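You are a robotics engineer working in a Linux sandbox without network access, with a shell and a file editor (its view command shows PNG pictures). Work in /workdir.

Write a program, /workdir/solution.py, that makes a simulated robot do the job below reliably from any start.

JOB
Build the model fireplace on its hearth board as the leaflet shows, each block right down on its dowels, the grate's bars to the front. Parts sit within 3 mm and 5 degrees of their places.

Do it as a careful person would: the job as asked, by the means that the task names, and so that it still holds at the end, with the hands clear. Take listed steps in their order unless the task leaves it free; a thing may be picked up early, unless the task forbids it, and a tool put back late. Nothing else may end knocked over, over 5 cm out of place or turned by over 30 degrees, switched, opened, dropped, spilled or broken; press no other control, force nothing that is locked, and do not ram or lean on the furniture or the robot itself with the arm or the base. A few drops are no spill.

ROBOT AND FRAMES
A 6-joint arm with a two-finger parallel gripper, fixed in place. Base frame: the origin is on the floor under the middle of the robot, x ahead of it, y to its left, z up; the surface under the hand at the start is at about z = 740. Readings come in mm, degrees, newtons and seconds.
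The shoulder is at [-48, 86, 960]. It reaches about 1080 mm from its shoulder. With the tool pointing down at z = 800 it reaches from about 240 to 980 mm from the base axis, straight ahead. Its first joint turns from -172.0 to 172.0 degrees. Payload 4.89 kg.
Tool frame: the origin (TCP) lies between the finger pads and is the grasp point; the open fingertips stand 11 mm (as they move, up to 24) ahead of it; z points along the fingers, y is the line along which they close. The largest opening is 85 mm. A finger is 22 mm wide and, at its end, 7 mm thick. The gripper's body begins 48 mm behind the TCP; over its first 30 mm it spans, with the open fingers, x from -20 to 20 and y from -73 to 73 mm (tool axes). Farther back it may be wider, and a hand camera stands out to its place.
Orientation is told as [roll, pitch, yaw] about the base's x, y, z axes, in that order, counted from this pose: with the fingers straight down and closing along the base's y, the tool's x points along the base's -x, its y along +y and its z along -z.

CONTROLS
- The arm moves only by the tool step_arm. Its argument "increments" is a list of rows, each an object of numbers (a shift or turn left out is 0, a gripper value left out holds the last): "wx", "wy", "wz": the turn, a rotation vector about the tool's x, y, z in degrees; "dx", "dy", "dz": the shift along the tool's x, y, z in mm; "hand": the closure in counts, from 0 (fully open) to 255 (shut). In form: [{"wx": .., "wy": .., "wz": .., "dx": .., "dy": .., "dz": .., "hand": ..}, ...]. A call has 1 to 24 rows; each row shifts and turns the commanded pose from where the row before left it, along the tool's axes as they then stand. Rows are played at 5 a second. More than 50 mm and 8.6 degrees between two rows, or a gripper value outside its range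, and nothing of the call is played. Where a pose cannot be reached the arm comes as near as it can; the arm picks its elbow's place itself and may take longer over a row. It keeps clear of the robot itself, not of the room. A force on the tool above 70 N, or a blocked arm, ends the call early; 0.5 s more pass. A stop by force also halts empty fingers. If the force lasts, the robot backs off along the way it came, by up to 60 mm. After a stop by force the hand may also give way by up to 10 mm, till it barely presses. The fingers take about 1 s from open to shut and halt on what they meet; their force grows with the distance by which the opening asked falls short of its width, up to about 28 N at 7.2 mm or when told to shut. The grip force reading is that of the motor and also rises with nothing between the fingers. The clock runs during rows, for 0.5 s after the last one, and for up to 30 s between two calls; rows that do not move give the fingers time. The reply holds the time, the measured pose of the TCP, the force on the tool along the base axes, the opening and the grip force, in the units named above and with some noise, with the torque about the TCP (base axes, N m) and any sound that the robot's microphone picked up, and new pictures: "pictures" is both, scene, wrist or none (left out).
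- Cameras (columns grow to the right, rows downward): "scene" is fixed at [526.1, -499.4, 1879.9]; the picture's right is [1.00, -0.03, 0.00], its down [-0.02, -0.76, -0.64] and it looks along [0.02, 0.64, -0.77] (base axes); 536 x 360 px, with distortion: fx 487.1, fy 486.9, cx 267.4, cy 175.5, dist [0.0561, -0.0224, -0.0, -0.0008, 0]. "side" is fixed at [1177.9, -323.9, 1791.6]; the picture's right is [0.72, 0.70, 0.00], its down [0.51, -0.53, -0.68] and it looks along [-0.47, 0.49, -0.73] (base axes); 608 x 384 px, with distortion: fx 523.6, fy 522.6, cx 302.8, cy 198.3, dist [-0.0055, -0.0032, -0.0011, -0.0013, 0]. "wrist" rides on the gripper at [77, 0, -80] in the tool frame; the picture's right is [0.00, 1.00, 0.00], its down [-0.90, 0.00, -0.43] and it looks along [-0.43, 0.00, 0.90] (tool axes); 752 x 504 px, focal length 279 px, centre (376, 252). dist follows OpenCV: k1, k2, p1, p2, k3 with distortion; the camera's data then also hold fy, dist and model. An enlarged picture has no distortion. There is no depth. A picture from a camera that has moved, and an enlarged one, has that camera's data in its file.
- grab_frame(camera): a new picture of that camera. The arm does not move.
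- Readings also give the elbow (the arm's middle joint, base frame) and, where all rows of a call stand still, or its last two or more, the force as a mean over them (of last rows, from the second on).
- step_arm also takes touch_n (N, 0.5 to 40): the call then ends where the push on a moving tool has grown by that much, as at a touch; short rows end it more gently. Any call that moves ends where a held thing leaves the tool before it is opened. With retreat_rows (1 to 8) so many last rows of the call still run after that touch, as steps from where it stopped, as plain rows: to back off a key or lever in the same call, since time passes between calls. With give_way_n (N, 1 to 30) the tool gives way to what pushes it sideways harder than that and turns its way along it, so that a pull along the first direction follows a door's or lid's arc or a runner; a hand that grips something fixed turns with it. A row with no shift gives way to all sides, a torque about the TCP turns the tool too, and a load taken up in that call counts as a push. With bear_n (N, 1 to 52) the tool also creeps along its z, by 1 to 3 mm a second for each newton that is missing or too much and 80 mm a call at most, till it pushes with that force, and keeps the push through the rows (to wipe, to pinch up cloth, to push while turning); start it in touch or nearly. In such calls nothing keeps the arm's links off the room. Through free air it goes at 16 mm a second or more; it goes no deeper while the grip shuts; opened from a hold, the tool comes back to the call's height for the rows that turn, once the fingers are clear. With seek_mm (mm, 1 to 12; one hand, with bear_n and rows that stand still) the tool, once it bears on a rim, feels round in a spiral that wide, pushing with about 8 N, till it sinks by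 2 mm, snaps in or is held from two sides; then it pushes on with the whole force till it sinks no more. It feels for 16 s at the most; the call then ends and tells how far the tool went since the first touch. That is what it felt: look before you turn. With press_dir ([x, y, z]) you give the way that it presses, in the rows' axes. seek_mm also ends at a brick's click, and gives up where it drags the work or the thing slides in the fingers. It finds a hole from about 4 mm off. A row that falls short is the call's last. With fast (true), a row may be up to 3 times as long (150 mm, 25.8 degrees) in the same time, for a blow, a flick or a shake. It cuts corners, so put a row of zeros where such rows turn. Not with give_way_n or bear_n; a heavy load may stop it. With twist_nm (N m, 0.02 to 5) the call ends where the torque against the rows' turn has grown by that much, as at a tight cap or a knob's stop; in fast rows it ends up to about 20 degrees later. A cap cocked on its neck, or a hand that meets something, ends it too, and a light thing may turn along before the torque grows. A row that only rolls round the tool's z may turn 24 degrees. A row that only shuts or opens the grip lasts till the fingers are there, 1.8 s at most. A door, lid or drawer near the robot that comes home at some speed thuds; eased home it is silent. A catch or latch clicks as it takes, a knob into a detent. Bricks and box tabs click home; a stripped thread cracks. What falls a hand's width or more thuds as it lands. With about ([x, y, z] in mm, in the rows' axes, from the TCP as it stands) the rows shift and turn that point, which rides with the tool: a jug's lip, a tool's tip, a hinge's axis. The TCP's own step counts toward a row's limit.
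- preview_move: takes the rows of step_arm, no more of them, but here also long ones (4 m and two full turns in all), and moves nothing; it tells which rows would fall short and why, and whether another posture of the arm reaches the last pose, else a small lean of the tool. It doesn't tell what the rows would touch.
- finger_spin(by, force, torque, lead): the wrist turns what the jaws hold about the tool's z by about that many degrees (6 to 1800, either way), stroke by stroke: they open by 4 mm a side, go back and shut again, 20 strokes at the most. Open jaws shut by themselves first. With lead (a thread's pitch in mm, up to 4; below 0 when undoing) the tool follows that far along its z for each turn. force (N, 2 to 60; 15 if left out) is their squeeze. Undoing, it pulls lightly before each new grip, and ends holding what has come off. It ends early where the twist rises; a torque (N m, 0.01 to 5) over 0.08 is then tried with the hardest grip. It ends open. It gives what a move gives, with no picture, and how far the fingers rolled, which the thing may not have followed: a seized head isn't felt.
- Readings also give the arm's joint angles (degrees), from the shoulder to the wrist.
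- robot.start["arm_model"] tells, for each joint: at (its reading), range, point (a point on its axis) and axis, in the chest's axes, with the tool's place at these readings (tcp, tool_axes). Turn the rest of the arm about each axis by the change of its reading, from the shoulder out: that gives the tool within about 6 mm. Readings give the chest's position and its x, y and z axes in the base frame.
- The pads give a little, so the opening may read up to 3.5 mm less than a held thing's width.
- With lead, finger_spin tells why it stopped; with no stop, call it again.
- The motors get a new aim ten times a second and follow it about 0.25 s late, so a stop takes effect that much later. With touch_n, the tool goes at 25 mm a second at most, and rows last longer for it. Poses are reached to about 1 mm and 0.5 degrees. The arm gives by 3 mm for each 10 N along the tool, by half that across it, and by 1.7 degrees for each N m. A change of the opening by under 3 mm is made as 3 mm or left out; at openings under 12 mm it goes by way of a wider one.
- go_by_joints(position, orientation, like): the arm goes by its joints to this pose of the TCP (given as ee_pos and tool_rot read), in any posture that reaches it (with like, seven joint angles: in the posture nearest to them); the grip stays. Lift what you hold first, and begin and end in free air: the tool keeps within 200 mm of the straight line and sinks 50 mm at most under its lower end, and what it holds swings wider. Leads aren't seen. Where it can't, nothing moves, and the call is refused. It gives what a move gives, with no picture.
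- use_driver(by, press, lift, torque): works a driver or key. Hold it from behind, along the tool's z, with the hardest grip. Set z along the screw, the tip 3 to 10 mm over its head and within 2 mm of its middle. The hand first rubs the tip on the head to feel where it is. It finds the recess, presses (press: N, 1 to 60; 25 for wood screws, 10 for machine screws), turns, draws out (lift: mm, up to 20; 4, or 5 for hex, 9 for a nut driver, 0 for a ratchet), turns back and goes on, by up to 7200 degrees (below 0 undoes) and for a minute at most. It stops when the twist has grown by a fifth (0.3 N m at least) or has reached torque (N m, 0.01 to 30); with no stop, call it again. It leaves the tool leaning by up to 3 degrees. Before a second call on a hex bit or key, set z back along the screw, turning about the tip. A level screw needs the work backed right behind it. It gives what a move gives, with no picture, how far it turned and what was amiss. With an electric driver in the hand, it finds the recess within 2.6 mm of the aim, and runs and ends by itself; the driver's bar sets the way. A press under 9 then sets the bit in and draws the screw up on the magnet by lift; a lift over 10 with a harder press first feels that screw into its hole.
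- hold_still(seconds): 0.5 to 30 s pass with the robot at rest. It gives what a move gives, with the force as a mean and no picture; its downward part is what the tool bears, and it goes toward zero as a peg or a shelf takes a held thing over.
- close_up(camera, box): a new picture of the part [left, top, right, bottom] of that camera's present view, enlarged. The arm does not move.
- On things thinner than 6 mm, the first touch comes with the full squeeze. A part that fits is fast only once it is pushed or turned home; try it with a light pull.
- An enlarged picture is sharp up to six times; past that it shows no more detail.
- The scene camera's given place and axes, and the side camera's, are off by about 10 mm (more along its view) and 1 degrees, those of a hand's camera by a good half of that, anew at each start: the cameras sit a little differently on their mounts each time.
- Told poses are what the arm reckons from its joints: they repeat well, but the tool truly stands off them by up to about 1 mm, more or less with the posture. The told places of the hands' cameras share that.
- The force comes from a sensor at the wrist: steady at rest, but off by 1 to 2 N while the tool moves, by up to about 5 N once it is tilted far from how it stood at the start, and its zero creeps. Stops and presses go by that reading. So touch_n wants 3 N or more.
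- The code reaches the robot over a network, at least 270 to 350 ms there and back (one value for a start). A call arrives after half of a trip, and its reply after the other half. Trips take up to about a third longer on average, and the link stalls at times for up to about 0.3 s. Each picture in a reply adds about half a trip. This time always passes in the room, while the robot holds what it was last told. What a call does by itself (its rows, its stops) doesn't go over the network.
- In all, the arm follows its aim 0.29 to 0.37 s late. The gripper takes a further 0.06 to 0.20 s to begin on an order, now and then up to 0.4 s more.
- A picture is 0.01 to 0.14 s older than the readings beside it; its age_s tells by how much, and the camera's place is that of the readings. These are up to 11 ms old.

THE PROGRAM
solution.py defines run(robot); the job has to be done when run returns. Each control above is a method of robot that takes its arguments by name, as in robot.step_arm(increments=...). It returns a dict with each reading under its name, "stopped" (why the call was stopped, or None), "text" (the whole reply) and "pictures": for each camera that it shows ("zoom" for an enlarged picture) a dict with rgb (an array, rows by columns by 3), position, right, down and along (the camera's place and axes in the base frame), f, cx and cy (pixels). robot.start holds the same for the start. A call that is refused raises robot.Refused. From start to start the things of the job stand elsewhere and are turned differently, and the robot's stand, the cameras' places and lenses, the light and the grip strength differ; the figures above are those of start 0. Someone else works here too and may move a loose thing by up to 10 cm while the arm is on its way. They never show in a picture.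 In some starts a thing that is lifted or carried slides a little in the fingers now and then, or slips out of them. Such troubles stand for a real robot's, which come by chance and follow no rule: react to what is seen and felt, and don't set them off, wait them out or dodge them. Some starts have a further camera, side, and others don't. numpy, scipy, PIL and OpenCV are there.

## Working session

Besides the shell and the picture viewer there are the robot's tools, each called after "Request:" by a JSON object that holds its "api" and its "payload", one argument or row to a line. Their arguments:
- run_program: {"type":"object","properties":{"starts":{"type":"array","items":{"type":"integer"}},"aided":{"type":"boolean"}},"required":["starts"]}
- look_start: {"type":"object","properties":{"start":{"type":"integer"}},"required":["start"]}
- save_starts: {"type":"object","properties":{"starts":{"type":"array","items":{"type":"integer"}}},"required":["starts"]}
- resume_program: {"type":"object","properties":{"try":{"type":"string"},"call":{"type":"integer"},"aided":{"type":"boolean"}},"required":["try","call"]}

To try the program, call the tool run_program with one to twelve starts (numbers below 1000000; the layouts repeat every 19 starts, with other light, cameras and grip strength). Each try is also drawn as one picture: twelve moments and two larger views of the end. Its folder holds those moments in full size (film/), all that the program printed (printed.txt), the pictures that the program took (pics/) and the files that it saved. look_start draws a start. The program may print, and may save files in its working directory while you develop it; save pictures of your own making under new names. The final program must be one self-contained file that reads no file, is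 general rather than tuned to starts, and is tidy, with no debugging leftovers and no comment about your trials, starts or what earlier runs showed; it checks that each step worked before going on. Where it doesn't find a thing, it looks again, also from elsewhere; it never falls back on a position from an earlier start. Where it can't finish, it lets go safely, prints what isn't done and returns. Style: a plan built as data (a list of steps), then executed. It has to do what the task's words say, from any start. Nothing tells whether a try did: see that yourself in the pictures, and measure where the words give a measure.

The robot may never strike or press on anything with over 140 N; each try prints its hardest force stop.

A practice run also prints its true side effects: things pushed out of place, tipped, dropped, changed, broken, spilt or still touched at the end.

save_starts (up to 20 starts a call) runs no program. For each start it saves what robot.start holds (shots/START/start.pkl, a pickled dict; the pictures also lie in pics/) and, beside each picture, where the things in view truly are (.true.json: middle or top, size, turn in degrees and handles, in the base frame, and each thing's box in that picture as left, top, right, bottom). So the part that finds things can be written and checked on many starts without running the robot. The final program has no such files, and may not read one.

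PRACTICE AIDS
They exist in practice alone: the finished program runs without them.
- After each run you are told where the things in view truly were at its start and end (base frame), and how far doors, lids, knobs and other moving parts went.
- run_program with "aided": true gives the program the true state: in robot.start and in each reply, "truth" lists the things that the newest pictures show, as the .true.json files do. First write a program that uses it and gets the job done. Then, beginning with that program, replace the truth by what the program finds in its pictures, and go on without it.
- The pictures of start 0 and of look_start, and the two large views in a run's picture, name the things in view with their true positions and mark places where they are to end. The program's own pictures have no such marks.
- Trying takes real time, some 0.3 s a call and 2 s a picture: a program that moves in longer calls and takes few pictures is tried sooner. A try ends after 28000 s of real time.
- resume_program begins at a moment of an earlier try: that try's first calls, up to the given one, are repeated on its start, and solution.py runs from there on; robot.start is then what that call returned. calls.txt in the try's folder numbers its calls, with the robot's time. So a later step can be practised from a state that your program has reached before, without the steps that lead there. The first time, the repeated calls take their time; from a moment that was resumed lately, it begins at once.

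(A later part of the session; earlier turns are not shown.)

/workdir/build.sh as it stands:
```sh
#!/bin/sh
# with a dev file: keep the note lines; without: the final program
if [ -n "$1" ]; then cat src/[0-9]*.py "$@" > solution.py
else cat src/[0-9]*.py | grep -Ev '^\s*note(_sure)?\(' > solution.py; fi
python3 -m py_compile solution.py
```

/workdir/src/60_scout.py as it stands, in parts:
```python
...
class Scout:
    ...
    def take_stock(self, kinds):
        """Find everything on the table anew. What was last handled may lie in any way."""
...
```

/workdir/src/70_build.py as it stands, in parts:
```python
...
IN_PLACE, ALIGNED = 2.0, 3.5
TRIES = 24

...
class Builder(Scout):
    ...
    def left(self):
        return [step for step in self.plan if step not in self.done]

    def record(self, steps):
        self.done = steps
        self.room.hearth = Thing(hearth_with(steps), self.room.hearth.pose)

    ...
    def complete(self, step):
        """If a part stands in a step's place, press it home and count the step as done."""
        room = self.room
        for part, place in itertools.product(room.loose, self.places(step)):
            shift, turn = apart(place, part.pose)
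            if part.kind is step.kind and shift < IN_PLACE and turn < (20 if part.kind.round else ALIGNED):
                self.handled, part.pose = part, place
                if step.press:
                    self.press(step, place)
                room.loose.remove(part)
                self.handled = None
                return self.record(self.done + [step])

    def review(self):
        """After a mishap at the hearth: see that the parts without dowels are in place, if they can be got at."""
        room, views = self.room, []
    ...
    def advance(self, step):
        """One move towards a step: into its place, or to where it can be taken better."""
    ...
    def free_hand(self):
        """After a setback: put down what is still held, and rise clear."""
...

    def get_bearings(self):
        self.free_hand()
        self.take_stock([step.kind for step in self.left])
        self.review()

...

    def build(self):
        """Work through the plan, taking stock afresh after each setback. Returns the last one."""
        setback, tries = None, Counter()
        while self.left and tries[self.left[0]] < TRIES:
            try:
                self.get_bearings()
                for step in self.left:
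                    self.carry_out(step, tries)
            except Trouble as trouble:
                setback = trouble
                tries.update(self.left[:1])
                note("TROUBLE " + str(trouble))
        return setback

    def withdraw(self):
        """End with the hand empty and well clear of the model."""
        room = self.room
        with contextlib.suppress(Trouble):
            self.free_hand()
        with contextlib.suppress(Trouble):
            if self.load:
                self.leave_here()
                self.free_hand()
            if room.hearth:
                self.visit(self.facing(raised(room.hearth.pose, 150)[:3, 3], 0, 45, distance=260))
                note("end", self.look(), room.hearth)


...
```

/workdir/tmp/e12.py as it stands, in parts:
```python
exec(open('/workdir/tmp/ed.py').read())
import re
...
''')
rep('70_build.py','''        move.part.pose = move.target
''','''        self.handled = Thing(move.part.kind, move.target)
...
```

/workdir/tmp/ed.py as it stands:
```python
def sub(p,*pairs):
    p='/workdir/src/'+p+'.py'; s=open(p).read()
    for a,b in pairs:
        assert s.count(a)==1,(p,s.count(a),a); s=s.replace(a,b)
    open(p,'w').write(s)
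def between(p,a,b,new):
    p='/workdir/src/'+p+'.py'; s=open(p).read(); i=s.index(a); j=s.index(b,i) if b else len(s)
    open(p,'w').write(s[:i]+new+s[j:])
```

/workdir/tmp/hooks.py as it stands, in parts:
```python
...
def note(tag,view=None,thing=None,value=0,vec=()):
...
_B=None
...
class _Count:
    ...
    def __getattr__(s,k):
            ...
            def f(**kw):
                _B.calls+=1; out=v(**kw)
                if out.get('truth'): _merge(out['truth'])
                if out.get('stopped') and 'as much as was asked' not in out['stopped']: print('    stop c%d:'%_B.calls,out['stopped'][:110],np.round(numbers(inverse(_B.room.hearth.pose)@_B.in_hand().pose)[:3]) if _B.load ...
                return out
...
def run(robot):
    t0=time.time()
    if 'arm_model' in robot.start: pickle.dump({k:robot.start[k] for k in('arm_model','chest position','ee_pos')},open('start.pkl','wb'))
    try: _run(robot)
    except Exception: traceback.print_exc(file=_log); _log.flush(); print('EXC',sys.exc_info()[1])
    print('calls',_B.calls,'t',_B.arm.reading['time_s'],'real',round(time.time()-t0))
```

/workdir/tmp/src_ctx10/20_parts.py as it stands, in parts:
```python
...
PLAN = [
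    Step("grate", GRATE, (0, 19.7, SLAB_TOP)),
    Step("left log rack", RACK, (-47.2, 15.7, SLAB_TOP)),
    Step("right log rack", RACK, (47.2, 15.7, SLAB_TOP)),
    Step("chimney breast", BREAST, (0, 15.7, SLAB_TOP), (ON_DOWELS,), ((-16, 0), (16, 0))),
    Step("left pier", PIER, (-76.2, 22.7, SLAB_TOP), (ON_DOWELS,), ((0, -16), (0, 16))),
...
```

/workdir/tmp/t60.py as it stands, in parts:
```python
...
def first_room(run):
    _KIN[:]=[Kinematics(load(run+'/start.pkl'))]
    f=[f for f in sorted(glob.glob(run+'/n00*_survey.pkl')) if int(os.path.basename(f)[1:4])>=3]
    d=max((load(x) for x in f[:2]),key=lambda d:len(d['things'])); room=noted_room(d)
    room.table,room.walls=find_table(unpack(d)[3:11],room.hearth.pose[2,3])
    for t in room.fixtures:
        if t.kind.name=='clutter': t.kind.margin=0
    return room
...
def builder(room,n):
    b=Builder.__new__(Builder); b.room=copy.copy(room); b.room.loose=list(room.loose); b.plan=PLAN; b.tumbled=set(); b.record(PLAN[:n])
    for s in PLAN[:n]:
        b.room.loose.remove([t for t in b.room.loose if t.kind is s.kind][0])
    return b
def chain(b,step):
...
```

```bash
cd /workdir; cat > tmp/e13.py <<'EOF'
exec(open('/workdir/tmp/ed.py').read())
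between('70_build','    def get_bearings(self):','    def withdraw','''    def build(self):
        """Work through the plan move by move, taking stock afresh after each setback. Returns the last one."""
        setback, unsure, tries = "none", True, Counter()
        while self.left and tries[self.left[0]] < TRIES:
            tries[self.left[0]] += 1
            try:
                if unsure:
                    self.free_hand()
                    self.take_stock([step.kind for step in self.left])
                    self.review()
                    unsure = False
                if not self.complete(self.left[0]):
                    self.advance(self.left[0])
            except Trouble as trouble:
                setback, unsure = trouble, True
                note("TROUBLE " + str(trouble))
        return setback

''')
sub('70_build',('TRIES = 24','TRIES = 20'),
('''press it home and count the step as done."""''','''press it home and count the step as done. Returns whether it is."""'''),
('''                return self.record(self.done + [step])
''','''                self.record(self.done + [step])
                return True
        return False
'''))
EOF
python3 tmp/e13.py
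python3 - <<'EOF'
s=open('/workdir/tmp/hooks.py').read()
s=s.replace("_B.calls+=1; out=v(**kw)","_B.calls+=1\n                if _B.calls>_CAP[0] or time.time()-_T0>_CAP[1]: raise _Capped\n                out=v(**kw)")
s=s.replace("_B=None\n","_B=None; _CAP=[1000,3300]; _T0=time.time()\nclass _Capped(BaseException): pass\n")
s=s.replace("    except Exception: traceback","    except _Capped: print('CAPPED, done',len(_B.done))\n    except Exception: traceback")
open('/workdir/tmp/hooks.py','w').write(s)
EOF
./build.sh tmp/hooks.py
cat > tmp/t66.py <<'EOF'
# full plan chain on first rooms of recorded runs, one per layout
__name__='x'
exec(open('/workdir/tmp/t60.py').read())
runs={}
for r in sorted(glob.glob('/workdir/runs/02[6789]_start*'))+sorted(glob.glob('/workdir/runs/031_start*')): runs[int(r.split('start')[-1])%19]=r
print(sorted(runs))
for lay in sorted(runs)[int(sys.argv[1])::2]:
    room=first_room(runs[lay]); b=builder(room,0); out=[]; t0=time.time()
    if len(room.loose)<12: print(lay,'few',len(room.loose)); continue
    for n,step in enumerate(PLAN):
        res,log=chain(b,step)
        out.append('+'.join(str(l[0]) for l in log if len(l)==2) if res=='ok' else res)
        if res!='ok': break
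        b.record(PLAN[:n+1])
    print(lay,runs[lay][-12:],' '.join(out),'%.0fs'%(time.time()-t0),flush=True)
EOF
(timeout 560 python3 tmp/t66.py 0 > tmp/a.txt 2>&1 &); timeout 560 python3 tmp/t66.py 1; sleep 20; cat tmp/a.txt
```

```text
[0, 1, 2, 3, 4, 5, 6, 7, 8, 9, 10, 11, 12, 13, 14, 15, 16, 17, 18]
1 028_start134 2.5 2.5 2.6 2.1 1.8 1.9 6.5 3.3 1.8 1.8 2.7 2.4 44s
3 028_start117 2.7 2.7 3.2 2.0 1.8 1.9 4.1 16.9+3.3 1.8 1.9 2.6 3.7 40s
5 /026_start43 2.4 2.4 2.5 2.0 1.8 1.9 4.1 3.3 1.7 1.8 2.7 2.4 37s
7 028_start102 2.5 2.6 3.0 2.0 1.7 1.9 4.1 6.2 1.8 1.9 2.6 5.4 36s
9 031_start313 2.7 2.4 2.6 2.0 2.0 2.9 7.5 3.3 1.8 1.9 2.6 2.4 45s
[0, 1, 2, 3, 4, 5, 6, 7, 8, 9, 10, 11, 12, 13, 14, 15, 16, 17, 18]
0 /027_start57 2.4 2.5 3.2 2.1 1.8 1.9 4.0 3.4 1.8 1.8 2.5 2.4 41s
2 /026_start40 2.4 2.4 2.5 1.9 1.7 1.9 4.0 3.4 1.7 1.9 2.5 2.4 38s
4 /026_start42 2.8 2.5 2.7 2.0 1.8 1.9 4.1 3.9 1.8 1.8 2.6 2.9 40s
6 /026_start44 2.5 2.6 2.7 1.7 1.7 1.9 4.1 3.4 1.9 1.9 2.6 2.4 41s
8 031_start312 2.5 2.7 2.7 2.0 1.8 1.9 4.0 3.3 1.9 1.9 2.5 2.4 38sTraceback (most recent call last):
  File "/workdir/tmp/t66.py", line 8, in <module>
    room=first_room(runs[lay]); b=builder(room,0); out=[]; t0=time.time()
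  File "<string>", line 7, in first_room
ValueError: max() iterable argument is empty
```

```bash
cd /workdir; df -h . | tail -1; du -sh runs; sed -i "s|: runs\[int(r.split('start')\[-1\])%19\]=r|:\n    if glob.glob(r+'/n00[3-9]_survey.pkl') and int(r.split('start')[-1])%19>=10: runs[int(r.split('start')[-1])%19]=r|" tmp/t66.py; (timeout 560 python3 tmp/t66.py 0 > tmp/a.txt 2>&1 &); timeout 560 python3 tmp/t66.py 1; sleep 45; cat tmp/a.txt
```

```text
/dev/vda        252G   14G   69G  17% /
12G	runs
[10, 11, 12, 13, 14, 15, 16, 17, 18]
11 /027_start49 2.6 2.6 2.7 1.8 1.7 1.9 4.0 4.5 1.7 1.8 2.6 2.9 65s
13 031_start317 3.7 2.3 2.6 1.9 1.8 1.8 4.0 4.1 1.7 1.8 2.7 2.4 40s
15 029_start205 2.6 2.5 2.7 1.9 1.7 1.9 4.0 4.4 1.9 1.8 2.6 2.9 37s
17 031_start321 2.6 2.7 2.7 1.8 1.8 1.9 4.0 3.3 1.8 1.7 2.5 2.4 38s
[10, 11, 12, 13, 14, 15, 16, 17, 18]
10 029_start200 2.6 2.3 2.7 2.0 1.8 1.9 4.0 3.3 1.7 1.9 2.5 2.4 56s
12 031_start316 2.6 2.4 2.7 2.0 1.9 1.9 4.0 3.5 1.8 1.8 2.5 2.4 44s
14 /027_start71 3.2 2.5 2.9 1.9 1.7 1.9 4.0 4.7 2.8 1.9 2.6 2.4 36s
16 029_start206 4.0 2.6 2.7 1.7 1.8 1.8 4.0 3.4 1.8 1.9 2.7 2.4 37s
18 028_start113 2.7 2.7 2.8 2.1 1.8 1.9 4.0 15.9+3.3 1.8 1.9 2.5 2.4 40s
10 029_start200 2.6 2.3 2.7 2.0 1.8 1.9 4.0 3.3 1.7 1.9 2.5 2.4 44s
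12 031_start316 2.6 2.4 2.7 2.0 1.9 1.9 4.0 3.5 1.8 1.8 2.5 2.4 63s
Traceback (most recent call last):
  File "/workdir/tmp/t66.py", line 8, in <module>
    for lay in sorted(runs)[int(sys.argv[1])::2]:
             ^^^^^^^^^^^^^^^^^^^^^
  File "<string>", line 7, in first_room
ValueError: max() iterable argument is empty
```

Request:
{"api": "run_program", "payload": {
  "starts": [330,331,332,333,334,335,336,337,338,339,340,341],
  "aided": true
}}

```text
start 330: the program ran to its end; ended at 70 s after 34 calls; force stops 0; side effects: none; picture: runs/035_start330/film.png
truly, at the start (base frame, mm): hearth board middle [755.0, 382.0, 762.0], turned -48.0 degrees; log rack middle [734.0, 221.0, 751.0], turned -107.0 degrees; brick pier middle [477.0, 680.0, 782.0], turned 144.0 degrees; log rack middle [639.0, 224.0, 751.0], turned -153.0 degrees; brick pier middle [882.0, 142.0, 782.0], turned -169.0 degrees; fire grate middle [419.0, 492.0, 750.0], turned -77.0 degrees; chimney breast middle [769.0, 150.0, 779.0], turned 47.0 degrees; brick wall panel middle [631.0, 689.0, 779.0], turned -18.0 degrees; brick lintel middle [1063.0, 196.0, 751.0], turned 41.0 degrees; wide chimney block middle [533.0, 566.0, 771.0], turned -96.0 degrees; slim chimney block middle [943.0, 48.0, 772.0], turned 37.0 degrees; chimney coping middle [376.0, 697.0, 749.0], turned -103.0 degrees; chimney pot middle [1082.0, 5.0, 751.0], turned 140.0 degrees; door lever middle [47.0, 573.0, 1021.0], turned to -0.0 degrees (shut 0.0, open 40.0)
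truly, at the end (base frame, mm): hearth board middle [755.0, 382.0, 762.0], turned -48.0 degrees; log rack middle [734.0, 221.0, 751.0], turned -107.0 degrees; brick pier middle [477.0, 680.0, 782.0], turned 144.0 degrees; log rack middle [639.0, 224.0, 751.0], turned -153.0 degrees; brick pier middle [882.0, 142.0, 782.0], turned -169.0 degrees; fire grate middle [419.0, 492.0, 750.0], turned -77.0 degrees; chimney breast middle [769.0, 150.0, 779.0], turned 47.0 degrees; brick wall panel middle [631.0, 689.0, 779.0], turned -18.0 degrees; brick lintel middle [1063.0, 196.0, 751.0], turned 41.0 degrees; wide chimney block middle [533.0, 566.0, 771.0], turned -96.0 degrees; slim chimney block middle [943.0, 48.0, 772.0], turned 37.0 degrees; chimney coping middle [376.0, 697.0, 749.0], turned -103.0 degrees; chimney pot middle [1082.0, 5.0, 751.0], turned 140.0 degrees; leaflet middle [880.0, 496.0, 885.0], turned -46.0 degrees
truly, parts that move: door lever turns from 0 (shut) to 40 (open) degrees: -0 at the start, -0 to -0 on the way, -0 at the end
c34 the camera could not be calibrated
c34 a pose is out of reach
c34 a pose is out of reach
c34 a pose is out of reach
c34 a pose is out of reach
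c34 a pose is out of reach
c34 a pose is out of reach
c34 a pose is out of reach
c34 a pose is out of reach
c34 a pose is out of reach
c34 a pose is out of reach
c34 a pose is out of reach
c34 a pose is out of reach
c34 a pose is out of reach
c34 a pose is out of reach
c34 a pose is out of reach
c34 a pose is out of reach
c34 a pose is out of reach
c34 a pose is out of reach
c34 a pose is out of reach
Not done: grate, left log rack, right log rack, chimney breast, left pier, right pier, wall panel, lintel, wide chimney block, slim chimney block, coping, chimney pot. Last setback: a pose is out of reach.
calls 34 t 69.4 real 85

start 331: the program ran to its end; ended at 858 s after 407 calls; force stops 0; side effects: none; picture: runs/035_start331/film.png
truly, at the start (base frame, mm): hearth board middle [648.0, 234.0, 762.0], turned -63.0 degrees; log rack middle [300.0, 530.0, 751.0], turned 123.0 degrees; brick pier middle [482.0, 187.0, 782.0], turned 59.0 degrees; log rack middle [964.0, -79.0, 751.0], turned 102.0 degrees; brick pier middle [758.0, -82.0, 782.0], turned -24.0 degrees; fire grate middle [375.0, 464.0, 750.0], turned -94.0 degrees; chimney breast middle [819.0, 85.0, 779.0], turned 47.0 degrees; brick wall panel middle [510.0, 540.0, 779.0], turned -63.0 degrees; brick lintel middle [953.0, 110.0, 751.0], turned -29.0 degrees; wide chimney block middle [491.0, 402.0, 771.0], turned -133.0 degrees; slim chimney block middle [846.0, 0.0, 772.0], turned 37.0 degrees; chimney coping middle [286.0, 417.0, 749.0], turned -88.0 degrees; chimney pot middle [889.0, -57.0, 751.0], turned -94.0 degrees; leaflet middle [770.0, 388.0, 885.0], turned -45.0 degrees
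truly, at the end (base frame, mm): hearth board middle [648.0, 234.0, 762.0], turned -63.0 degrees; log rack middle [683.0, 198.0, 788.0], turned -63.0 degrees; brick pier middle [702.0, 176.0, 819.0], turned 117.0 degrees; log rack middle [641.0, 282.0, 788.0], turned -63.0 degrees; brick pier middle [634.0, 312.0, 819.0], turned -63.0 degrees; fire grate middle [665.0, 243.0, 787.0], turned -63.0 degrees; chimney breast middle [656.0, 237.0, 816.0], turned -63.0 degrees; brick wall panel middle [686.0, 253.0, 816.0], turned -63.0 degrees; brick lintel middle [668.0, 243.0, 866.0], turned -63.0 degrees; wide chimney block middle [668.0, 243.0, 901.0], turned -63.0 degrees; slim chimney block middle [668.0, 243.0, 957.0], turned 117.0 degrees; chimney coping middle [668.0, 243.0, 991.0], turned -63.0 degrees; chimney pot middle [669.0, 243.0, 1005.0], turned -101.0 degrees; leaflet middle [770.0, 388.0, 885.0], turned -45.0 degrees
The fireplace is built.
calls 407 t 857.2 real 1132

start 332: the program ran to its end; ended at 1086 s after 494 calls; force stops 0; side effects: none; picture: runs/035_start332/film.png
truly, at the start (base frame, mm): hearth board middle [548.0, 393.0, 762.0], turned -46.0 degrees; log rack middle [375.0, 522.0, 751.0], turned -45.0 degrees; brick pier middle [480.0, 682.0, 782.0], turned -116.0 degrees; log rack middle [712.0, 150.0, 751.0], turned -164.0 degrees; brick pier middle [858.0, 267.0, 782.0], turned -158.0 degrees; fire grate middle [289.0, 425.0, 750.0], turned 60.0 degrees; chimney breast middle [524.0, 229.0, 779.0], turned -144.0 degrees; brick wall panel middle [510.0, 744.0, 779.0], turned -48.0 degrees; brick lintel middle [810.0, 191.0, 751.0], turned -32.0 degrees; wide chimney block middle [357.0, 598.0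, 771.0], turned -26.0 degrees; slim chimney block middle [649.0, 220.0, 772.0], turned -163.0 degrees; chimney coping middle [351.0, 389.0, 749.0], turned -96.0 degrees; chimney pot middle [794.0, 47.0, 751.0], turned -21.0 degrees; leaflet middle [687.0, 503.0, 885.0], turned -43.0 degrees
truly, at the end (base frame, mm): hearth board middle [548.0, 393.0, 762.0], turned -46.0 degrees; log rack middle [526.0, 439.0, 788.0], turned -46.0 degrees; brick pier middle [617.0, 354.0, 819.0], turned -47.0 degrees; log rack middle [591.0, 371.0, 788.0], turned -46.0 degrees; brick pier middle [511.0, 464.0, 819.0], turned 134.0 degrees; fire grate middle [562.0, 407.0, 787.0], turned -46.0 degrees; chimney breast middle [554.0, 400.0, 816.0], turned -46.0 degrees; brick wall panel middle [578.0, 422.0, 816.0], turned -46.0 degrees; brick lintel middle [564.0, 409.0, 866.0], turned -46.0 degrees; wide chimney block middle [564.0, 409.0, 901.0], turned -46.0 degrees; slim chimney block middle [564.0, 409.0, 957.0], turned 134.0 degrees; chimney coping middle [565.0, 409.0, 991.0], turned -46.0 degrees; chimney pot middle [565.0, 409.0, 1005.0], turned -31.0 degrees; leaflet middle [687.0, 503.0, 885.0], turned -43.0 degrees
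truly, parts that move: door lever turns from 0 (shut) to 40 (open) degrees: -0 at the start, -0 to -0 on the way, -0 at the end
c60 the fire grate is no longer where it was
The fireplace is built.
calls 494 t 1085.7 real 1393

start 333: the program ran to its end; ended at 947 s after 423 calls; force stops 0; side effects: none; picture: runs/035_start333/film.png
truly, at the start (base frame, mm): hearth board middle [552.0, 299.0, 762.0], turned -47.0 degrees; log rack middle [169.0, 469.0, 751.0], turned -57.0 degrees; brick pier middle [452.0, 223.0, 782.0], turned 167.0 degrees; log rack middle [866.0, 126.0, 751.0], turned 113.0 degrees; brick pier middle [848.0, -27.0, 782.0], turned 64.0 degrees; fire grate middle [435.0, 438.0, 750.0], turned 35.0 degrees; chimney breast middle [776.0, 191.0, 779.0], turned 56.0 degrees; brick wall panel middle [392.0, 602.0, 779.0], turned -35.0 degrees; brick lintel middle [903.0, 233.0, 751.0], turned -48.0 degrees; wide chimney block middle [380.0, 395.0, 771.0], turned -51.0 degrees; slim chimney block middle [778.0, 84.0, 772.0], turned -158.0 degrees; chimney coping middle [304.0, 565.0, 749.0], turned 160.0 degrees; chimney pot middle [624.0, 21.0, 751.0], turned -162.0 degrees; leaflet middle [686.0, 473.0, 885.0], turned -45.0 degrees
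truly, at the end (base frame, mm): hearth board middle [552.0, 300.0, 762.0], turned -47.0 degrees; log rack middle [531.0, 345.0, 788.0], turned -47.0 degrees; brick pier middle [517.0, 371.0, 819.0], turned 133.0 degrees; log rack middle [595.0, 277.0, 788.0], turned -47.0 degrees; brick pier middle [620.0, 260.0, 819.0], turned 133.0 degrees; fire grate middle [566.0, 313.0, 787.0], turned -47.0 degrees; chimney breast middle [558.0, 305.0, 816.0], turned -47.0 degrees; brick wall panel middle [583.0, 328.0, 816.0], turned -47.0 degrees; brick lintel middle [568.0, 315.0, 866.0], turned -47.0 degrees; wide chimney block middle [568.0, 316.0, 901.0], turned -47.0 degrees; slim chimney block middle [568.0, 316.0, 957.0], turned 133.0 degrees; chimney coping middle [568.0, 316.0, 991.0], turned 133.0 degrees; chimney pot middle [568.0, 316.0, 1005.0], turned -171.0 degrees; leaflet middle [686.0, 473.0, 885.0], turned -45.0 degrees
The fireplace is built.
calls 423 t 946.0 real 1255

start 334: the program ran to its end; ended at 994 s after 448 calls; force stops 0; side effects: none; picture: runs/035_start334/film.png
truly, at the start (base frame, mm): hearth board middle [620.0, 259.0, 762.0], turned 141.0 degrees; log rack middle [480.0, 214.0, 751.0], turned 161.0 degrees; brick pier middle [438.0, 559.0, 782.0], turned 142.0 degrees; log rack middle [665.0, 53.0, 751.0], turned -22.0 degrees; brick pier middle [834.0, -94.0, 782.0], turned 18.0 degrees; fire grate middle [439.0, 278.0, 750.0], turned 42.0 degrees; chimney breast middle [519.0, 138.0, 779.0], turned 113.0 degrees; brick wall panel middle [521.0, 477.0, 779.0], turned -40.0 degrees; brick lintel middle [1013.0, 80.0, 751.0], turned -137.0 degrees; wide chimney block middle [445.0, 452.0, 771.0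], turned -39.0 degrees; slim chimney block middle [886.0, 57.0, 772.0], turned 87.0 degrees; chimney coping middle [535.0, 567.0, 749.0], turned -105.0 degrees; chimney pot middle [833.0, 167.0, 751.0], turned 166.0 degrees
truly, at the end (base frame, mm): hearth board middle [643.0, 202.0, 762.0], turned 143.0 degrees; brick pier middle [690.0, 138.0, 819.0], turned 143.0 degrees; log rack middle [671.0, 161.0, 788.0], turned 143.0 degrees; brick pier middle [569.0, 230.0, 819.0], turned -37.0 degrees; chimney breast middle [638.0, 195.0, 816.0], turned 143.0 degrees; brick wall panel middle [617.0, 168.0, 816.0], turned -37.0 degrees; brick lintel middle [629.0, 184.0, 866.0], turned 143.0 degrees; wide chimney block middle [629.0, 184.0, 901.0], turned -37.0 degrees; slim chimney block middle [629.0, 184.0, 957.0], turned 143.0 degrees; chimney coping middle [629.0, 184.0, 991.0], turned -37.0 degrees; chimney pot middle [629.0, 185.0, 1005.0], turned 166.0 degrees; leaflet middle [802.0, 351.0, 885.0], turned -43.0 degrees
truly, parts that move: door lever turns from 0 (shut) to 40 (open) degrees: -0 at the start, -0 to -0 on the way, -0 at the end
c48 stopped in row 9: the held thing left the tool; the commanded 
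The fireplace is built.
calls 448 t 993.6 real 1313

start 335: the program ran to its end; ended at 897 s after 420 calls; force stops 0; side effects: none; picture: runs/035_start335/film.png
truly, at the start (base frame, mm): hearth board middle [593.0, 303.0, 762.0], turned 148.0 degrees; log rack middle [275.0, 597.0, 751.0], turned 110.0 degrees; brick pier middle [381.0, 383.0, 782.0], turned -142.0 degrees; log rack middle [750.0, 190.0, 751.0], turned -133.0 degrees; brick pier middle [778.0, 124.0, 782.0], turned -142.0 degrees; fire grate middle [380.0, 305.0, 750.0], turned -137.0 degrees; chimney breast middle [857.0, 160.0, 779.0], turned 22.0 degrees; brick wall panel middle [442.0, 570.0, 779.0], turned -39.0 degrees; brick lintel middle [949.0, 99.0, 751.0], turned -126.0 degrees; wide chimney block middle [363.0, 493.0, 771.0], turned -10.0 degrees; slim chimney block middle [715.0, 102.0, 772.0], turned -68.0 degrees; chimney coping middle [272.0, 467.0, 749.0], turned -63.0 degrees; chimney pot middle [486.0, 156.0, 751.0], turned -144.0 degrees
truly, at the end (base frame, mm): hearth board middle [593.0, 303.0, 762.0], turned 148.0 degrees; log rack middle [625.0, 266.0, 788.0], turned 148.0 degrees; brick pier middle [517.0, 325.0, 819.0], turned 148.0 degrees; log rack middle [545.0, 316.0, 788.0], turned 148.0 degrees; brick pier middle [646.0, 244.0, 819.0], turned 148.0 degrees; fire grate middle [583.0, 287.0, 787.0], turned 148.0 degrees; chimney breast middle [588.0, 296.0, 816.0], turned 148.0 degrees; brick wall panel middle [571.0, 268.0, 816.0], turned -32.0 degrees; brick lintel middle [582.0, 284.0, 866.0], turned 148.0 degrees; wide chimney block middle [582.0, 284.0, 901.0], turned -32.0 degrees; slim chimney block middle [582.0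, 284.0, 957.0], turned -32.0 degrees; chimney coping middle [582.0, 285.0, 991.0], turned -32.0 degrees; chimney pot middle [583.0, 285.0, 1005.0], turned -136.0 degrees; leaflet middle [734.0, 423.0, 885.0], turned -45.0 degrees
truly, parts that move: door lever turns from 0 (shut) to 40 (open) degrees: -0 at the start, -0 to -0 on the way, -0 at the end
c41 the fire grate is no longer where it was
The fireplace is built.
calls 420 t 896.0 real 1138

start 336: the program ran to its end; ended at 885 s after 403 calls; force stops 0; side effects: none; picture: runs/035_start336/film.png
truly, at the start (base frame, mm): hearth board middle [619.0, 415.0, 762.0], turned -55.0 degrees; log rack middle [235.0, 557.0, 751.0], turned -74.0 degrees; brick pier middle [463.0, 321.0, 782.0], turned -25.0 degrees; log rack middle [600.0, 221.0, 751.0], turned -169.0 degrees; brick pier middle [757.0, 63.0, 782.0], turned 159.0 degrees; fire grate middle [419.0, 517.0, 750.0], turned -58.0 degrees; chimney breast middle [810.0, 300.0, 779.0], turned -140.0 degrees; brick wall panel middle [487.0, 656.0, 779.0], turned -42.0 degrees; brick lintel middle [977.0, 250.0, 751.0], turned -148.0 degrees; wide chimney block middle [430.0, 585.0, 771.0], turned 134.0 degrees; slim chimney block middle [921.0, 117.0, 772.0], turned -102.0 degrees; chimney coping middle [314.0, 671.0, 749.0], turned 43.0 degrees; chimney pot middle [739.0, 170.0, 751.0], turned 95.0 degrees; door lever middle [-59.0, 609.0, 1021.0], turned to -0.0 degrees (shut 0.0, open 40.0)
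truly, at the end (base frame, mm): hearth board middle [620.0, 415.0, 762.0], turned -55.0 degrees; log rack middle [606.0, 463.0, 788.0], turned -55.0 degrees; brick pier middle [595.0, 491.0, 819.0], turned -55.0 degrees; log rack middle [660.0, 385.0, 788.0], turned -55.0 degrees; brick pier middle [681.0, 366.0, 819.0], turned 124.0 degrees; fire grate middle [636.0, 426.0, 787.0], turned -55.0 degrees; chimney breast middle [627.0, 420.0, 816.0], turned -55.0 degrees; brick wall panel middle [654.0, 439.0, 816.0], turned -55.0 degrees; brick lintel middle [638.0, 428.0, 866.0], turned 125.0 degrees; wide chimney block middle [638.0, 429.0, 901.0], turned 125.0 degrees; slim chimney block middle [638.0, 429.0, 957.0], turned -55.0 degrees; chimney coping middle [638.0, 429.0, 991.0], turned 125.0 degrees; chimney pot middle [639.0, 429.0, 1005.0], turned 86.0 degrees; leaflet middle [702.0, 602.0, 885.0], turned -47.0 degrees
truly, parts that move: door lever turns from 0 (shut) to 40 (open) degrees: -0 at the start, -0 to -0 on the way, -0 at the end
The fireplace is built.
calls 403 t 884.5 real 1174

start 337: the program ran to its end; ended at 963 s after 441 calls; force stops 0; side effects: none; picture: runs/035_start337/film.png
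truly, at the start (base frame, mm): hearth board middle [668.0, 230.0, 762.0], turned -69.0 degrees; log rack middle [487.0, 430.0, 751.0], turned 127.0 degrees; brick pier middle [382.0, 410.0, 782.0], turned -9.0 degrees; log rack middle [510.0, 170.0, 751.0], turned -163.0 degrees; brick pier middle [856.0, -76.0, 782.0], turned 101.0 degrees; fire grate middle [412.0, 310.0, 750.0], turned -179.0 degrees; chimney breast middle [756.0, 3.0, 779.0], turned -162.0 degrees; brick wall panel middle [541.0, 484.0, 779.0], turned -71.0 degrees; brick lintel middle [1020.0, 121.0, 751.0], turned 56.0 degrees; wide chimney block middle [628.0, 536.0, 771.0], turned 118.0 degrees; slim chimney block middle [905.0, -17.0, 772.0], turned 21.0 degrees; chimney coping middle [275.0, 478.0, 749.0], turned 4.0 degrees; chimney pot middle [911.0, -171.0, 751.0], turned -103.0 degrees; glue bottle middle [467.0, 750.0, 827.0], turned -35.0 degrees; door lever middle [12.0, 467.0, 1021.0], turned to -0.0 degrees (shut 0.0, open 40.0)
truly, at the end (base frame, mm): hearth board middle [668.0, 230.0, 762.0], turned -69.0 degrees; log rack middle [699.0, 192.0, 788.0], turned -69.0 degrees; brick pier middle [716.0, 167.0, 819.0], turned -69.0 degrees; log rack middle [666.0, 280.0, 788.0], turned -69.0 degrees; brick pier middle [662.0, 309.0, 819.0], turned 111.0 degrees; fire grate middle [687.0, 237.0, 787.0], turned -69.0 degrees; chimney breast middle [676.0, 233.0, 816.0], turned -69.0 degrees; brick wall panel middle [707.0, 245.0, 816.0], turned -69.0 degrees; brick lintel middle [689.0, 238.0, 866.0], turned 111.0 degrees; wide chimney block middle [689.0, 238.0, 901.0], turned 111.0 degrees; slim chimney block middle [689.0, 238.0, 957.0], turned 111.0 degrees; chimney coping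 middle [689.0, 238.0, 991.0], turned -69.0 degrees; chimney pot middle [689.0, 238.0, 1005.0], turned -107.0 degrees; leaflet middle [837.0, 351.0, 885.0], turned -43.0 degrees
truly, parts that move: door lever turns from 0 (shut) to 40 (open) degrees: -0 at the start, -0 to -0 on the way, -0 at the end
c41 the fire grate is no longer where it was
The fireplace is built.
calls 441 t 962.0 real 1212

start 338: the program ran to its end; ended at 914 s after 417 calls; force stops 0; side effects: none; picture: runs/035_start338/film.png
truly, at the start (base frame, mm): hearth board middle [713.0, 203.0, 762.0], turned -41.0 degrees; log rack middle [488.0, 265.0, 751.0], turned 33.0 degrees; brick pier middle [235.0, 500.0, 782.0], turned -99.0 degrees; log rack middle [889.0, -135.0, 751.0], turned 154.0 degrees; brick pier middle [812.0, 0.0, 782.0], turned 139.0 degrees; fire grate middle [403.0, 283.0, 750.0], turned -125.0 degrees; chimney breast middle [615.0, 65.0, 779.0], turned -125.0 degrees; brick wall panel middle [557.0, 424.0, 779.0], turned -35.0 degrees; brick lintel middle [983.0, 92.0, 751.0], turned -100.0 degrees; wide chimney block middle [482.0, 381.0, 771.0], turned 46.0 degrees; slim chimney block middle [810.0, -90.0, 772.0], turned -17.0 degrees; chimney coping middle [394.0, 527.0, 749.0], turned 92.0 degrees; chimney pot middle [968.0, -128.0, 751.0], turned 27.0 degrees; leaflet middle [798.0, 370.0, 885.0], turned -44.0 degrees
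truly, at the end (base frame, mm): hearth board middle [713.0, 203.0, 762.0], turned -41.0 degrees; log rack middle [688.0, 246.0, 788.0], turned -41.0 degrees; brick pier middle [785.0, 169.0, 819.0], turned -42.0 degrees; log rack middle [759.0, 183.0, 788.0], turned -41.0 degrees; brick pier middle [671.0, 270.0, 819.0], turned 139.0 degrees; fire grate middle [725.0, 218.0, 787.0], turned -41.0 degrees; chimney breast middle [719.0, 209.0, 816.0], turned -42.0 degrees; brick wall panel middle [741.0, 234.0, 816.0], turned -42.0 degrees; brick lintel middle [728.0, 219.0, 866.0], turned -42.0 degrees; wide chimney block middle [728.0, 219.0, 901.0], turned -42.0 degrees; slim chimney block middle [728.0, 219.0, 957.0], turned -41.0 degrees; chimney coping middle [728.0, 219.0, 991.0], turned 138.0 degrees; chimney pot middle [728.0, 219.0, 1005.0], turned 33.0 degrees; leaflet middle [798.0, 370.0, 885.0], turned -44.0 degrees
The fireplace is built.
calls 417 t 913.1 real 1187

start 339: the program ran to its end; ended at 888 s after 427 calls; force stops 0; side effects: none; picture: runs/035_start339/film.png
truly, at the start (base frame, mm): hearth board middle [672.0, 294.0, 762.0], turned -53.0 degrees; log rack middle [565.0, 147.0, 751.0], turned -117.0 degrees; brick pier middle [348.0, 432.0, 782.0], turned 162.0 degrees; log rack middle [970.0, -73.0, 751.0], turned 122.0 degrees; brick pier middle [728.0, 35.0, 782.0], turned 164.0 degrees; fire grate middle [373.0, 347.0, 750.0], turned 31.0 degrees; chimney breast middle [632.0, 95.0, 779.0], turned -57.0 degrees; brick wall panel middle [554.0, 512.0, 779.0], turned -37.0 degrees; brick lintel middle [945.0, 163.0, 751.0], turned -103.0 degrees; wide chimney block middle [425.0, 534.0, 771.0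], turned -90.0 degrees; slim chimney block middle [865.0, 38.0, 772.0], turned 20.0 degrees; chimney coping middle [454.0, 301.0, 749.0], turned -137.0 degrees; chimney pot middle [815.0, -13.0, 751.0], turned -5.0 degrees
truly, at the end (base frame, mm): hearth board middle [672.0, 294.0, 762.0], turned -53.0 degrees; log rack middle [712.0, 265.0, 788.0], turned -53.0 degrees; brick pier middle [644.0, 368.0, 819.0], turned 127.0 degrees; log rack middle [655.0, 341.0, 788.0], turned -54.0 degrees; brick pier middle [735.0, 246.0, 819.0], turned 127.0 degrees; fire grate middle [687.0, 306.0, 787.0], turned -53.0 degrees; chimney breast middle [679.0, 299.0, 816.0], turned -54.0 degrees; brick wall panel middle [706.0, 319.0, 816.0], turned -54.0 degrees; brick lintel middle [690.0, 307.0, 866.0], turned -53.0 degrees; wide chimney block middle [690.0, 307.0, 901.0], turned -54.0 degrees; slim chimney block middle [690.0, 307.0, 957.0], turned -54.0 degrees; chimney coping middle [690.0, 308.0, 991.0], turned -54.0 degrees; chimney pot middle [690.0, 308.0, 1005.0], turned 1.0 degrees; leaflet middle [788.0, 450.0, 885.0], turned -44.0 degrees
truly, parts that move: door lever turns from 0 (shut) to 40 (open) degrees: -0 at the start, -0 to -0 on the way, -0 at the end
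The fireplace is built.
calls 427 t 887.8 real 1180

start 340: the program ran to its end; ended at 992 s after 476 calls; force stops 0; side effects: none; picture: runs/035_start340/film.png
truly, at the start (base frame, mm): hearth board middle [629.0, 431.0, 762.0], turned -53.0 degrees; log rack middle [393.0, 371.0, 751.0], turned 138.0 degrees; brick pier middle [478.0, 618.0, 782.0], turned 64.0 degrees; log rack middle [785.0, 17.0, 751.0], turned 154.0 degrees; brick pier middle [777.0, 113.0, 782.0], turned -4.0 degrees; fire grate middle [294.0, 622.0, 750.0], turned -133.0 degrees; chimney breast middle [531.0, 312.0, 779.0], turned -12.0 degrees; brick wall panel middle [399.0, 722.0, 779.0], turned -48.0 degrees; brick lintel middle [870.0, 238.0, 751.0], turned 129.0 degrees; wide chimney block middle [382.0, 640.0, 771.0], turned 79.0 degrees; slim chimney block middle [854.0, 91.0, 772.0], turned 121.0 degrees; chimney coping middle [311.0, 725.0, 749.0], turned 100.0 degrees; chimney pot middle [566.0, 239.0, 751.0], turned -156.0 degrees
truly, at the end (base frame, mm): hearth board middle [629.0, 431.0, 762.0], turned -53.0 degrees; log rack middle [614.0, 478.0, 788.0], turned -53.0 degrees; brick pier middle [693.0, 384.0, 819.0], turned 128.0 degrees; log rack middle [671.0, 403.0, 788.0], turned -53.0 degrees; brick pier middle [601.0, 505.0, 819.0], turned -53.0 degrees; fire grate middle [645.0, 443.0, 787.0], turned -52.0 degrees; chimney breast middle [636.0, 436.0, 816.0], turned -53.0 degrees; brick wall panel middle [663.0, 457.0, 816.0], turned -53.0 degrees; brick lintel middle [647.0, 444.0, 866.0], turned 127.0 degrees; wide chimney block middle [647.0, 444.0, 901.0], turned 127.0 degrees; slim chimney block middle [647.0, 444.0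, 957.0], turned 127.0 degrees; chimney coping middle [647.0, 445.0, 991.0], turned 127.0 degrees; chimney pot middle [647.0, 445.0, 1005.0], turned -165.0 degrees; leaflet middle [734.0, 565.0, 885.0], turned -45.0 degrees
truly, parts that move: door lever turns from 0 (shut) to 40 (open) degrees: -0 at the start, -0 to -0 on the way, -0 at the end
c85 the log rack is no longer where it was
The fireplace is built.
calls 476 t 991.3 real 1282

start 341: the program ran to its end; ended at 1049 s after 477 calls; force stops 0; side effects: none; picture: runs/035_start341/film.png
truly, at the start (base frame, mm): hearth board middle [696.0, 319.0, 762.0], turned -43.0 degrees; log rack middle [398.0, 560.0, 751.0], turned 88.0 degrees; brick pier middle [468.0, 535.0, 782.0], turned 118.0 degrees; log rack middle [585.0, 226.0, 751.0], turned 110.0 degrees; brick pier middle [919.0, -65.0, 782.0], turned 76.0 degrees; fire grate middle [518.0, 383.0, 750.0], turned -128.0 degrees; chimney breast middle [840.0, 29.0, 779.0], turned 104.0 degrees; brick wall panel middle [595.0, 664.0, 779.0], turned -30.0 degrees; brick lintel middle [1057.0, 188.0, 751.0], turned -72.0 degrees; wide chimney block middle [521.0, 475.0, 771.0], turned 168.0 degrees; slim chimney block middle [886.0, 135.0, 772.0], turned 73.0 degrees; chimney coping middle [333.0, 464.0, 749.0], turned 153.0 degrees; chimney pot middle [644.0, 144.0, 751.0], turned 85.0 degrees
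truly, at the end (base frame, mm): hearth board middle [697.0, 319.0, 762.0], turned -43.0 degrees; log rack middle [742.0, 299.0, 788.0], turned -43.0 degrees; brick pier middle [656.0, 388.0, 819.0], turned 137.0 degrees; log rack middle [672.0, 363.0, 788.0], turned -43.0 degrees; brick pier middle [768.0, 284.0, 819.0], turned 137.0 degrees; fire grate middle [710.0, 334.0, 787.0], turned -43.0 degrees; chimney breast middle [702.0, 326.0, 816.0], turned -43.0 degrees; brick wall panel middle [725.0, 350.0, 816.0], turned -43.0 degrees; brick lintel middle [711.0, 336.0, 866.0], turned -43.0 degrees; wide chimney block middle [711.0, 336.0, 901.0], turned 138.0 degrees; slim chimney block middle [712.0, 336.0, 957.0], turned 137.0 degrees; chimney coping middle [712.0, 336.0, 991.0], turned 137.0 degrees; chimney pot middle [712.0, 336.0, 1005.0], turned 91.0 degrees; leaflet middle [830.0, 475.0, 885.0], turned -46.0 degrees
truly, parts that move: door lever turns from 0 (shut) to 40 (open) degrees: -0 at the start, -0 to -0 on the way, -0 at the end
c343 stopped in row 6: the held thing left the tool; the commanded 
The fireplace is built.
calls 477 t 1047.8 real 1332
```

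```bash
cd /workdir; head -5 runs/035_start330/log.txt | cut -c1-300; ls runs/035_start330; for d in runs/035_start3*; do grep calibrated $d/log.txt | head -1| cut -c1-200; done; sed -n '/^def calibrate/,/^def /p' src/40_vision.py
```

```text
  1 c24 survey     0.00 [4.9] 
  2 c34 calibrated 0.43 [8.0, 9.0, 6.7, 0.0, 6.1, 6.2, 6.3, 4.8, 6.3, 5.3, 0.7, 4.6, 6.8, 7.8, 8.7, 7.9] 
  3 c34 TROUBLE the camera could not be calibrated 0.00 [] 
  4 c34 TROUBLE a pose is out of reach 0.00 [] 
  5 c34 TROUBLE a pose is out of reach 0.00 [] 
calls.txt
film
film.png
log.txt
n001_survey.pkl
pics
printed.txt
solution.py
start.pkl
  2 c34 calibrated 0.43 [8.0, 9.0, 6.7, 0.0, 6.1, 6.2, 6.3, 4.8, 6.3, 5.3, 0.7, 4.6, 6.8, 7.8, 8.7, 7.9] 
  2 c36 calibrated 0.81 [8.9, 9.1, 6.8, 0.0, 0.0, 6.1, 6.1, 7.7, 7.9, 7.0, 0.0, 8.5, 9.4, 8.0, 9.2, 9.2, 9.3] 
  2 c36 calibrated 0.75 [7.6, 8.3, 8.1, 0.0, 2.7, 7.8, 7.3, 7.5, 7.7, 0.4, 0.0, 8.1, 7.8, 7.4, 8.4, 8.1, 8.1] 
  2 c36 calibrated 0.79 [8.0, 8.6, 8.6, 0.0, 1.9, 6.7, 7.4, 7.6, 7.0, 3.2, 0.0, 7.5, 8.6, 8.2, 9.0, 9.0, 9.1] 
  2 c36 calibrated 0.79 [9.4, 8.9, 7.9, 0.0, 3.5, 7.8, 6.7, 7.9, 5.7, 3.8, 0.0, 8.4, 8.9, 7.5, 8.8, 8.7, 9.0] 
  2 c36 calibrated 0.80 [4.5, 9.1, 6.7, 0.0, 4.8, 8.0, 8.3, 8.8, 7.2, 6.7, 0.0, 8.8, 8.6, 9.2, 8.3, 8.2, 8.4] 
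  2 c36 calibrated 0.79 [5.5, 8.2, 6.4, 0.0, 2.1, 6.9, 8.2, 8.7, 7.9, 8.0, 0.0, 8.9, 8.7, 8.9, 9.0, 8.2, 8.8] 
  2 c36 calibrated 0.81 [7.4, 8.5, 8.0, 0.0, 1.7, 8.3, 7.8, 7.5, 8.3, 7.3, 0.0, 7.2, 9.0, 8.9, 8.3, 9.2, 9.4] 
  2 c36 calibrated 0.76 [7.0, 8.8, 6.9, 0.0, 0.0, 6.1, 8.2, 7.1, 8.0, 6.5, 1.1, 8.7, 8.2, 7.2, 8.2, 8.6, 8.7] 
  2 c36 calibrated 0.80 [7.0, 9.2, 8.7, 0.0, 2.7, 8.0, 8.6, 8.4, 8.3, 7.9, 0.0, 7.9, 8.5, 6.4, 9.1, 8.8, 8.3] 
  2 c36 calibrated 0.82 [8.3, 8.0, 6.9, 0.0, 0.0, 5.5, 8.2, 8.0, 7.5, 8.4, 0.0, 8.7, 9.3, 7.7, 9.3, 9.4, 9.2] 
  2 c36 calibrated 0.78 [6.1, 8.9, 7.9, 0.0, 3.3, 7.2, 8.1, 7.3, 8.0, 6.4, 0.0, 6.5, 8.9, 7.0, 8.9, 9.2, 9.2] 
def calibrate(camera, views, hearth, others, rise):
    """Fit the camera's mount and the hearth's pose, its height within rise, to several views."""
    seen = []
    for reach in (16, 10, 6, 3, 1.5, 1, 0.8):
        seen = outlines(views, hearth, others, reach)
        if len(seen) < 3:
            return hearth, 0.0
        mount, zoom, at = camera.mount, camera.zoom, hearth.pose

        def errors(change):
            camera.mount, camera.zoom = mount @ pose(*change[:6]), zoom + change[6] / 100
            hearth.pose = at @ pose(*change[7:10], rz=change[10])
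            return np.concatenate([o.misfit(hearth.pose) for o in seen])

        errors(solve(errors, [5, 5, 8, 0.6, 0.6, 0.6, 0.02, 10, 10, rise, 3],
                     max(0.5, reach / 2)))
    return hearth, support(seen, hearth, 0.5)


PALM = np.cos(np.radians(63))


class Imprint:
    """The edges that a part shows as it is gripped; by them it is followed in the fingers."""

    def __init__(self, view, part):
        edges = view.edges(1.5)
        strength = np.linalg.norm(edges, axis=2)
        fingers = Thing(Kind("fingers", (0, 0, 0), view.hand.kind.solids[:6]), view.hand.pose)
        inside = cv2.dilate(view.silhouette([part]), disc(9)) > cv2.dilate(view.silhouette([fingers]), disc(5))
        peaks = inside & (strength >= cv2.dilate(strength, disc(5))) & (strength > 0.25)
        pixels = np.argwhere(peaks)[np.argsort(-strength[peaks])[:600], ::-1].astype(float)
        pixels = pixels[view.rays(pixels) @ view.hand.pose[:3, 2] > PALM]
        if len(pixels) < 30:
            raise Trouble(f"the {part.kind.name} can't be seen in the fingers")
        inward = unit(view.pixels(part.middle) - pixels)
        depth = np.full(len(pixels), np.inf)
        for step in range(0, 12, 2):
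            depth = np.where(np.isinf(depth), view.cast(pixels + step * inward, [part])[1], depth)
        pixels, depth = pixels[np.isfinite(depth)], depth[np.isfinite(depth)]
        self.points = apply(inverse(view.hand.pose), view.pose[:3, 3] + view.rays(pixels) * depth[:, None])
        self.edges = View.sample(edges, pixels)
        self.rig = inverse(view.pose) @ view.hand.pose
        middle = self.points.mean(0)
        sight = middle - inverse(self.rig)[:3, 3]
        self.frame = pose(*middle, ry=np.degrees(np.arctan2(sight[0], sight[2])))

    def slides(self, values):
        """Shifts across and along the line of sight and turns between the pads, as poses of the tool."""
        turns = {angle: pose(ry=angle) for angle in np.unique(values[:, 2])}
        poses = np.array([turns[angle] for angle in values[:, 2]])
        poses[:, [0, 2], 3] = values[:, :2]
        return self.frame @ poses @ inverse(self.frame)

    def likeness(self, view, edges, values, stride=1):
        """How well a view shows the imprint after each slide; the grip's own picture would give 1."""
        poses = view.pose @ self.rig @ self.slides(values)
        points = self.points[::stride] @ poses[:, :3, :3].transpose(0, 2, 1) + poses[:, None, :3, 3]
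        found = View.sample(edges, view.pixels(points))
        return (found * self.edges[::stride]).sum((1, 2)) / np.square(self.edges[::stride]).sum()

    def slide(self, view):
        """How the part has moved along the pads, in the tool's frame, and how sure that is."""
        sharp = view.edges(1.5)
        grid = np.array(list(itertools.product(np.arange(-8, 12, 0.5), np.arange(-9, 16, 1.5), range(-14, 15))))
        rough = self.likeness(view, cv2.GaussianBlur(sharp, (0, 0), 2.5), grid, 1 + len(self.points) // 200)
        best = np.vstack([np.zeros(3), grid[np.argsort(-rough)[:12]]])
        around = np.array(list(itertools.product((0, -1, 1), (0, -3, 3), (0, -2, 2))))
        for step in (0.2, 0.2, 0.2, 0.1, 0.1, 0.1, 0.05, 0.05, 0.025, 0.025):
            tried = best[:, None] + step * around
            scores = self.likeness(view, sharp, tried.reshape(-1, 3)).reshape(len(best), -1)
            best = tried[np.arange(len(best)), scores.argmax(1)]
        still = self.likeness(view, sharp, np.zeros((1, 3)))[0]
        slide = self.slides(best)[scores.max(1).argmax()] if scores.max() > 1.08 * still else np.eye(4)
        return slide, scores.max()
```

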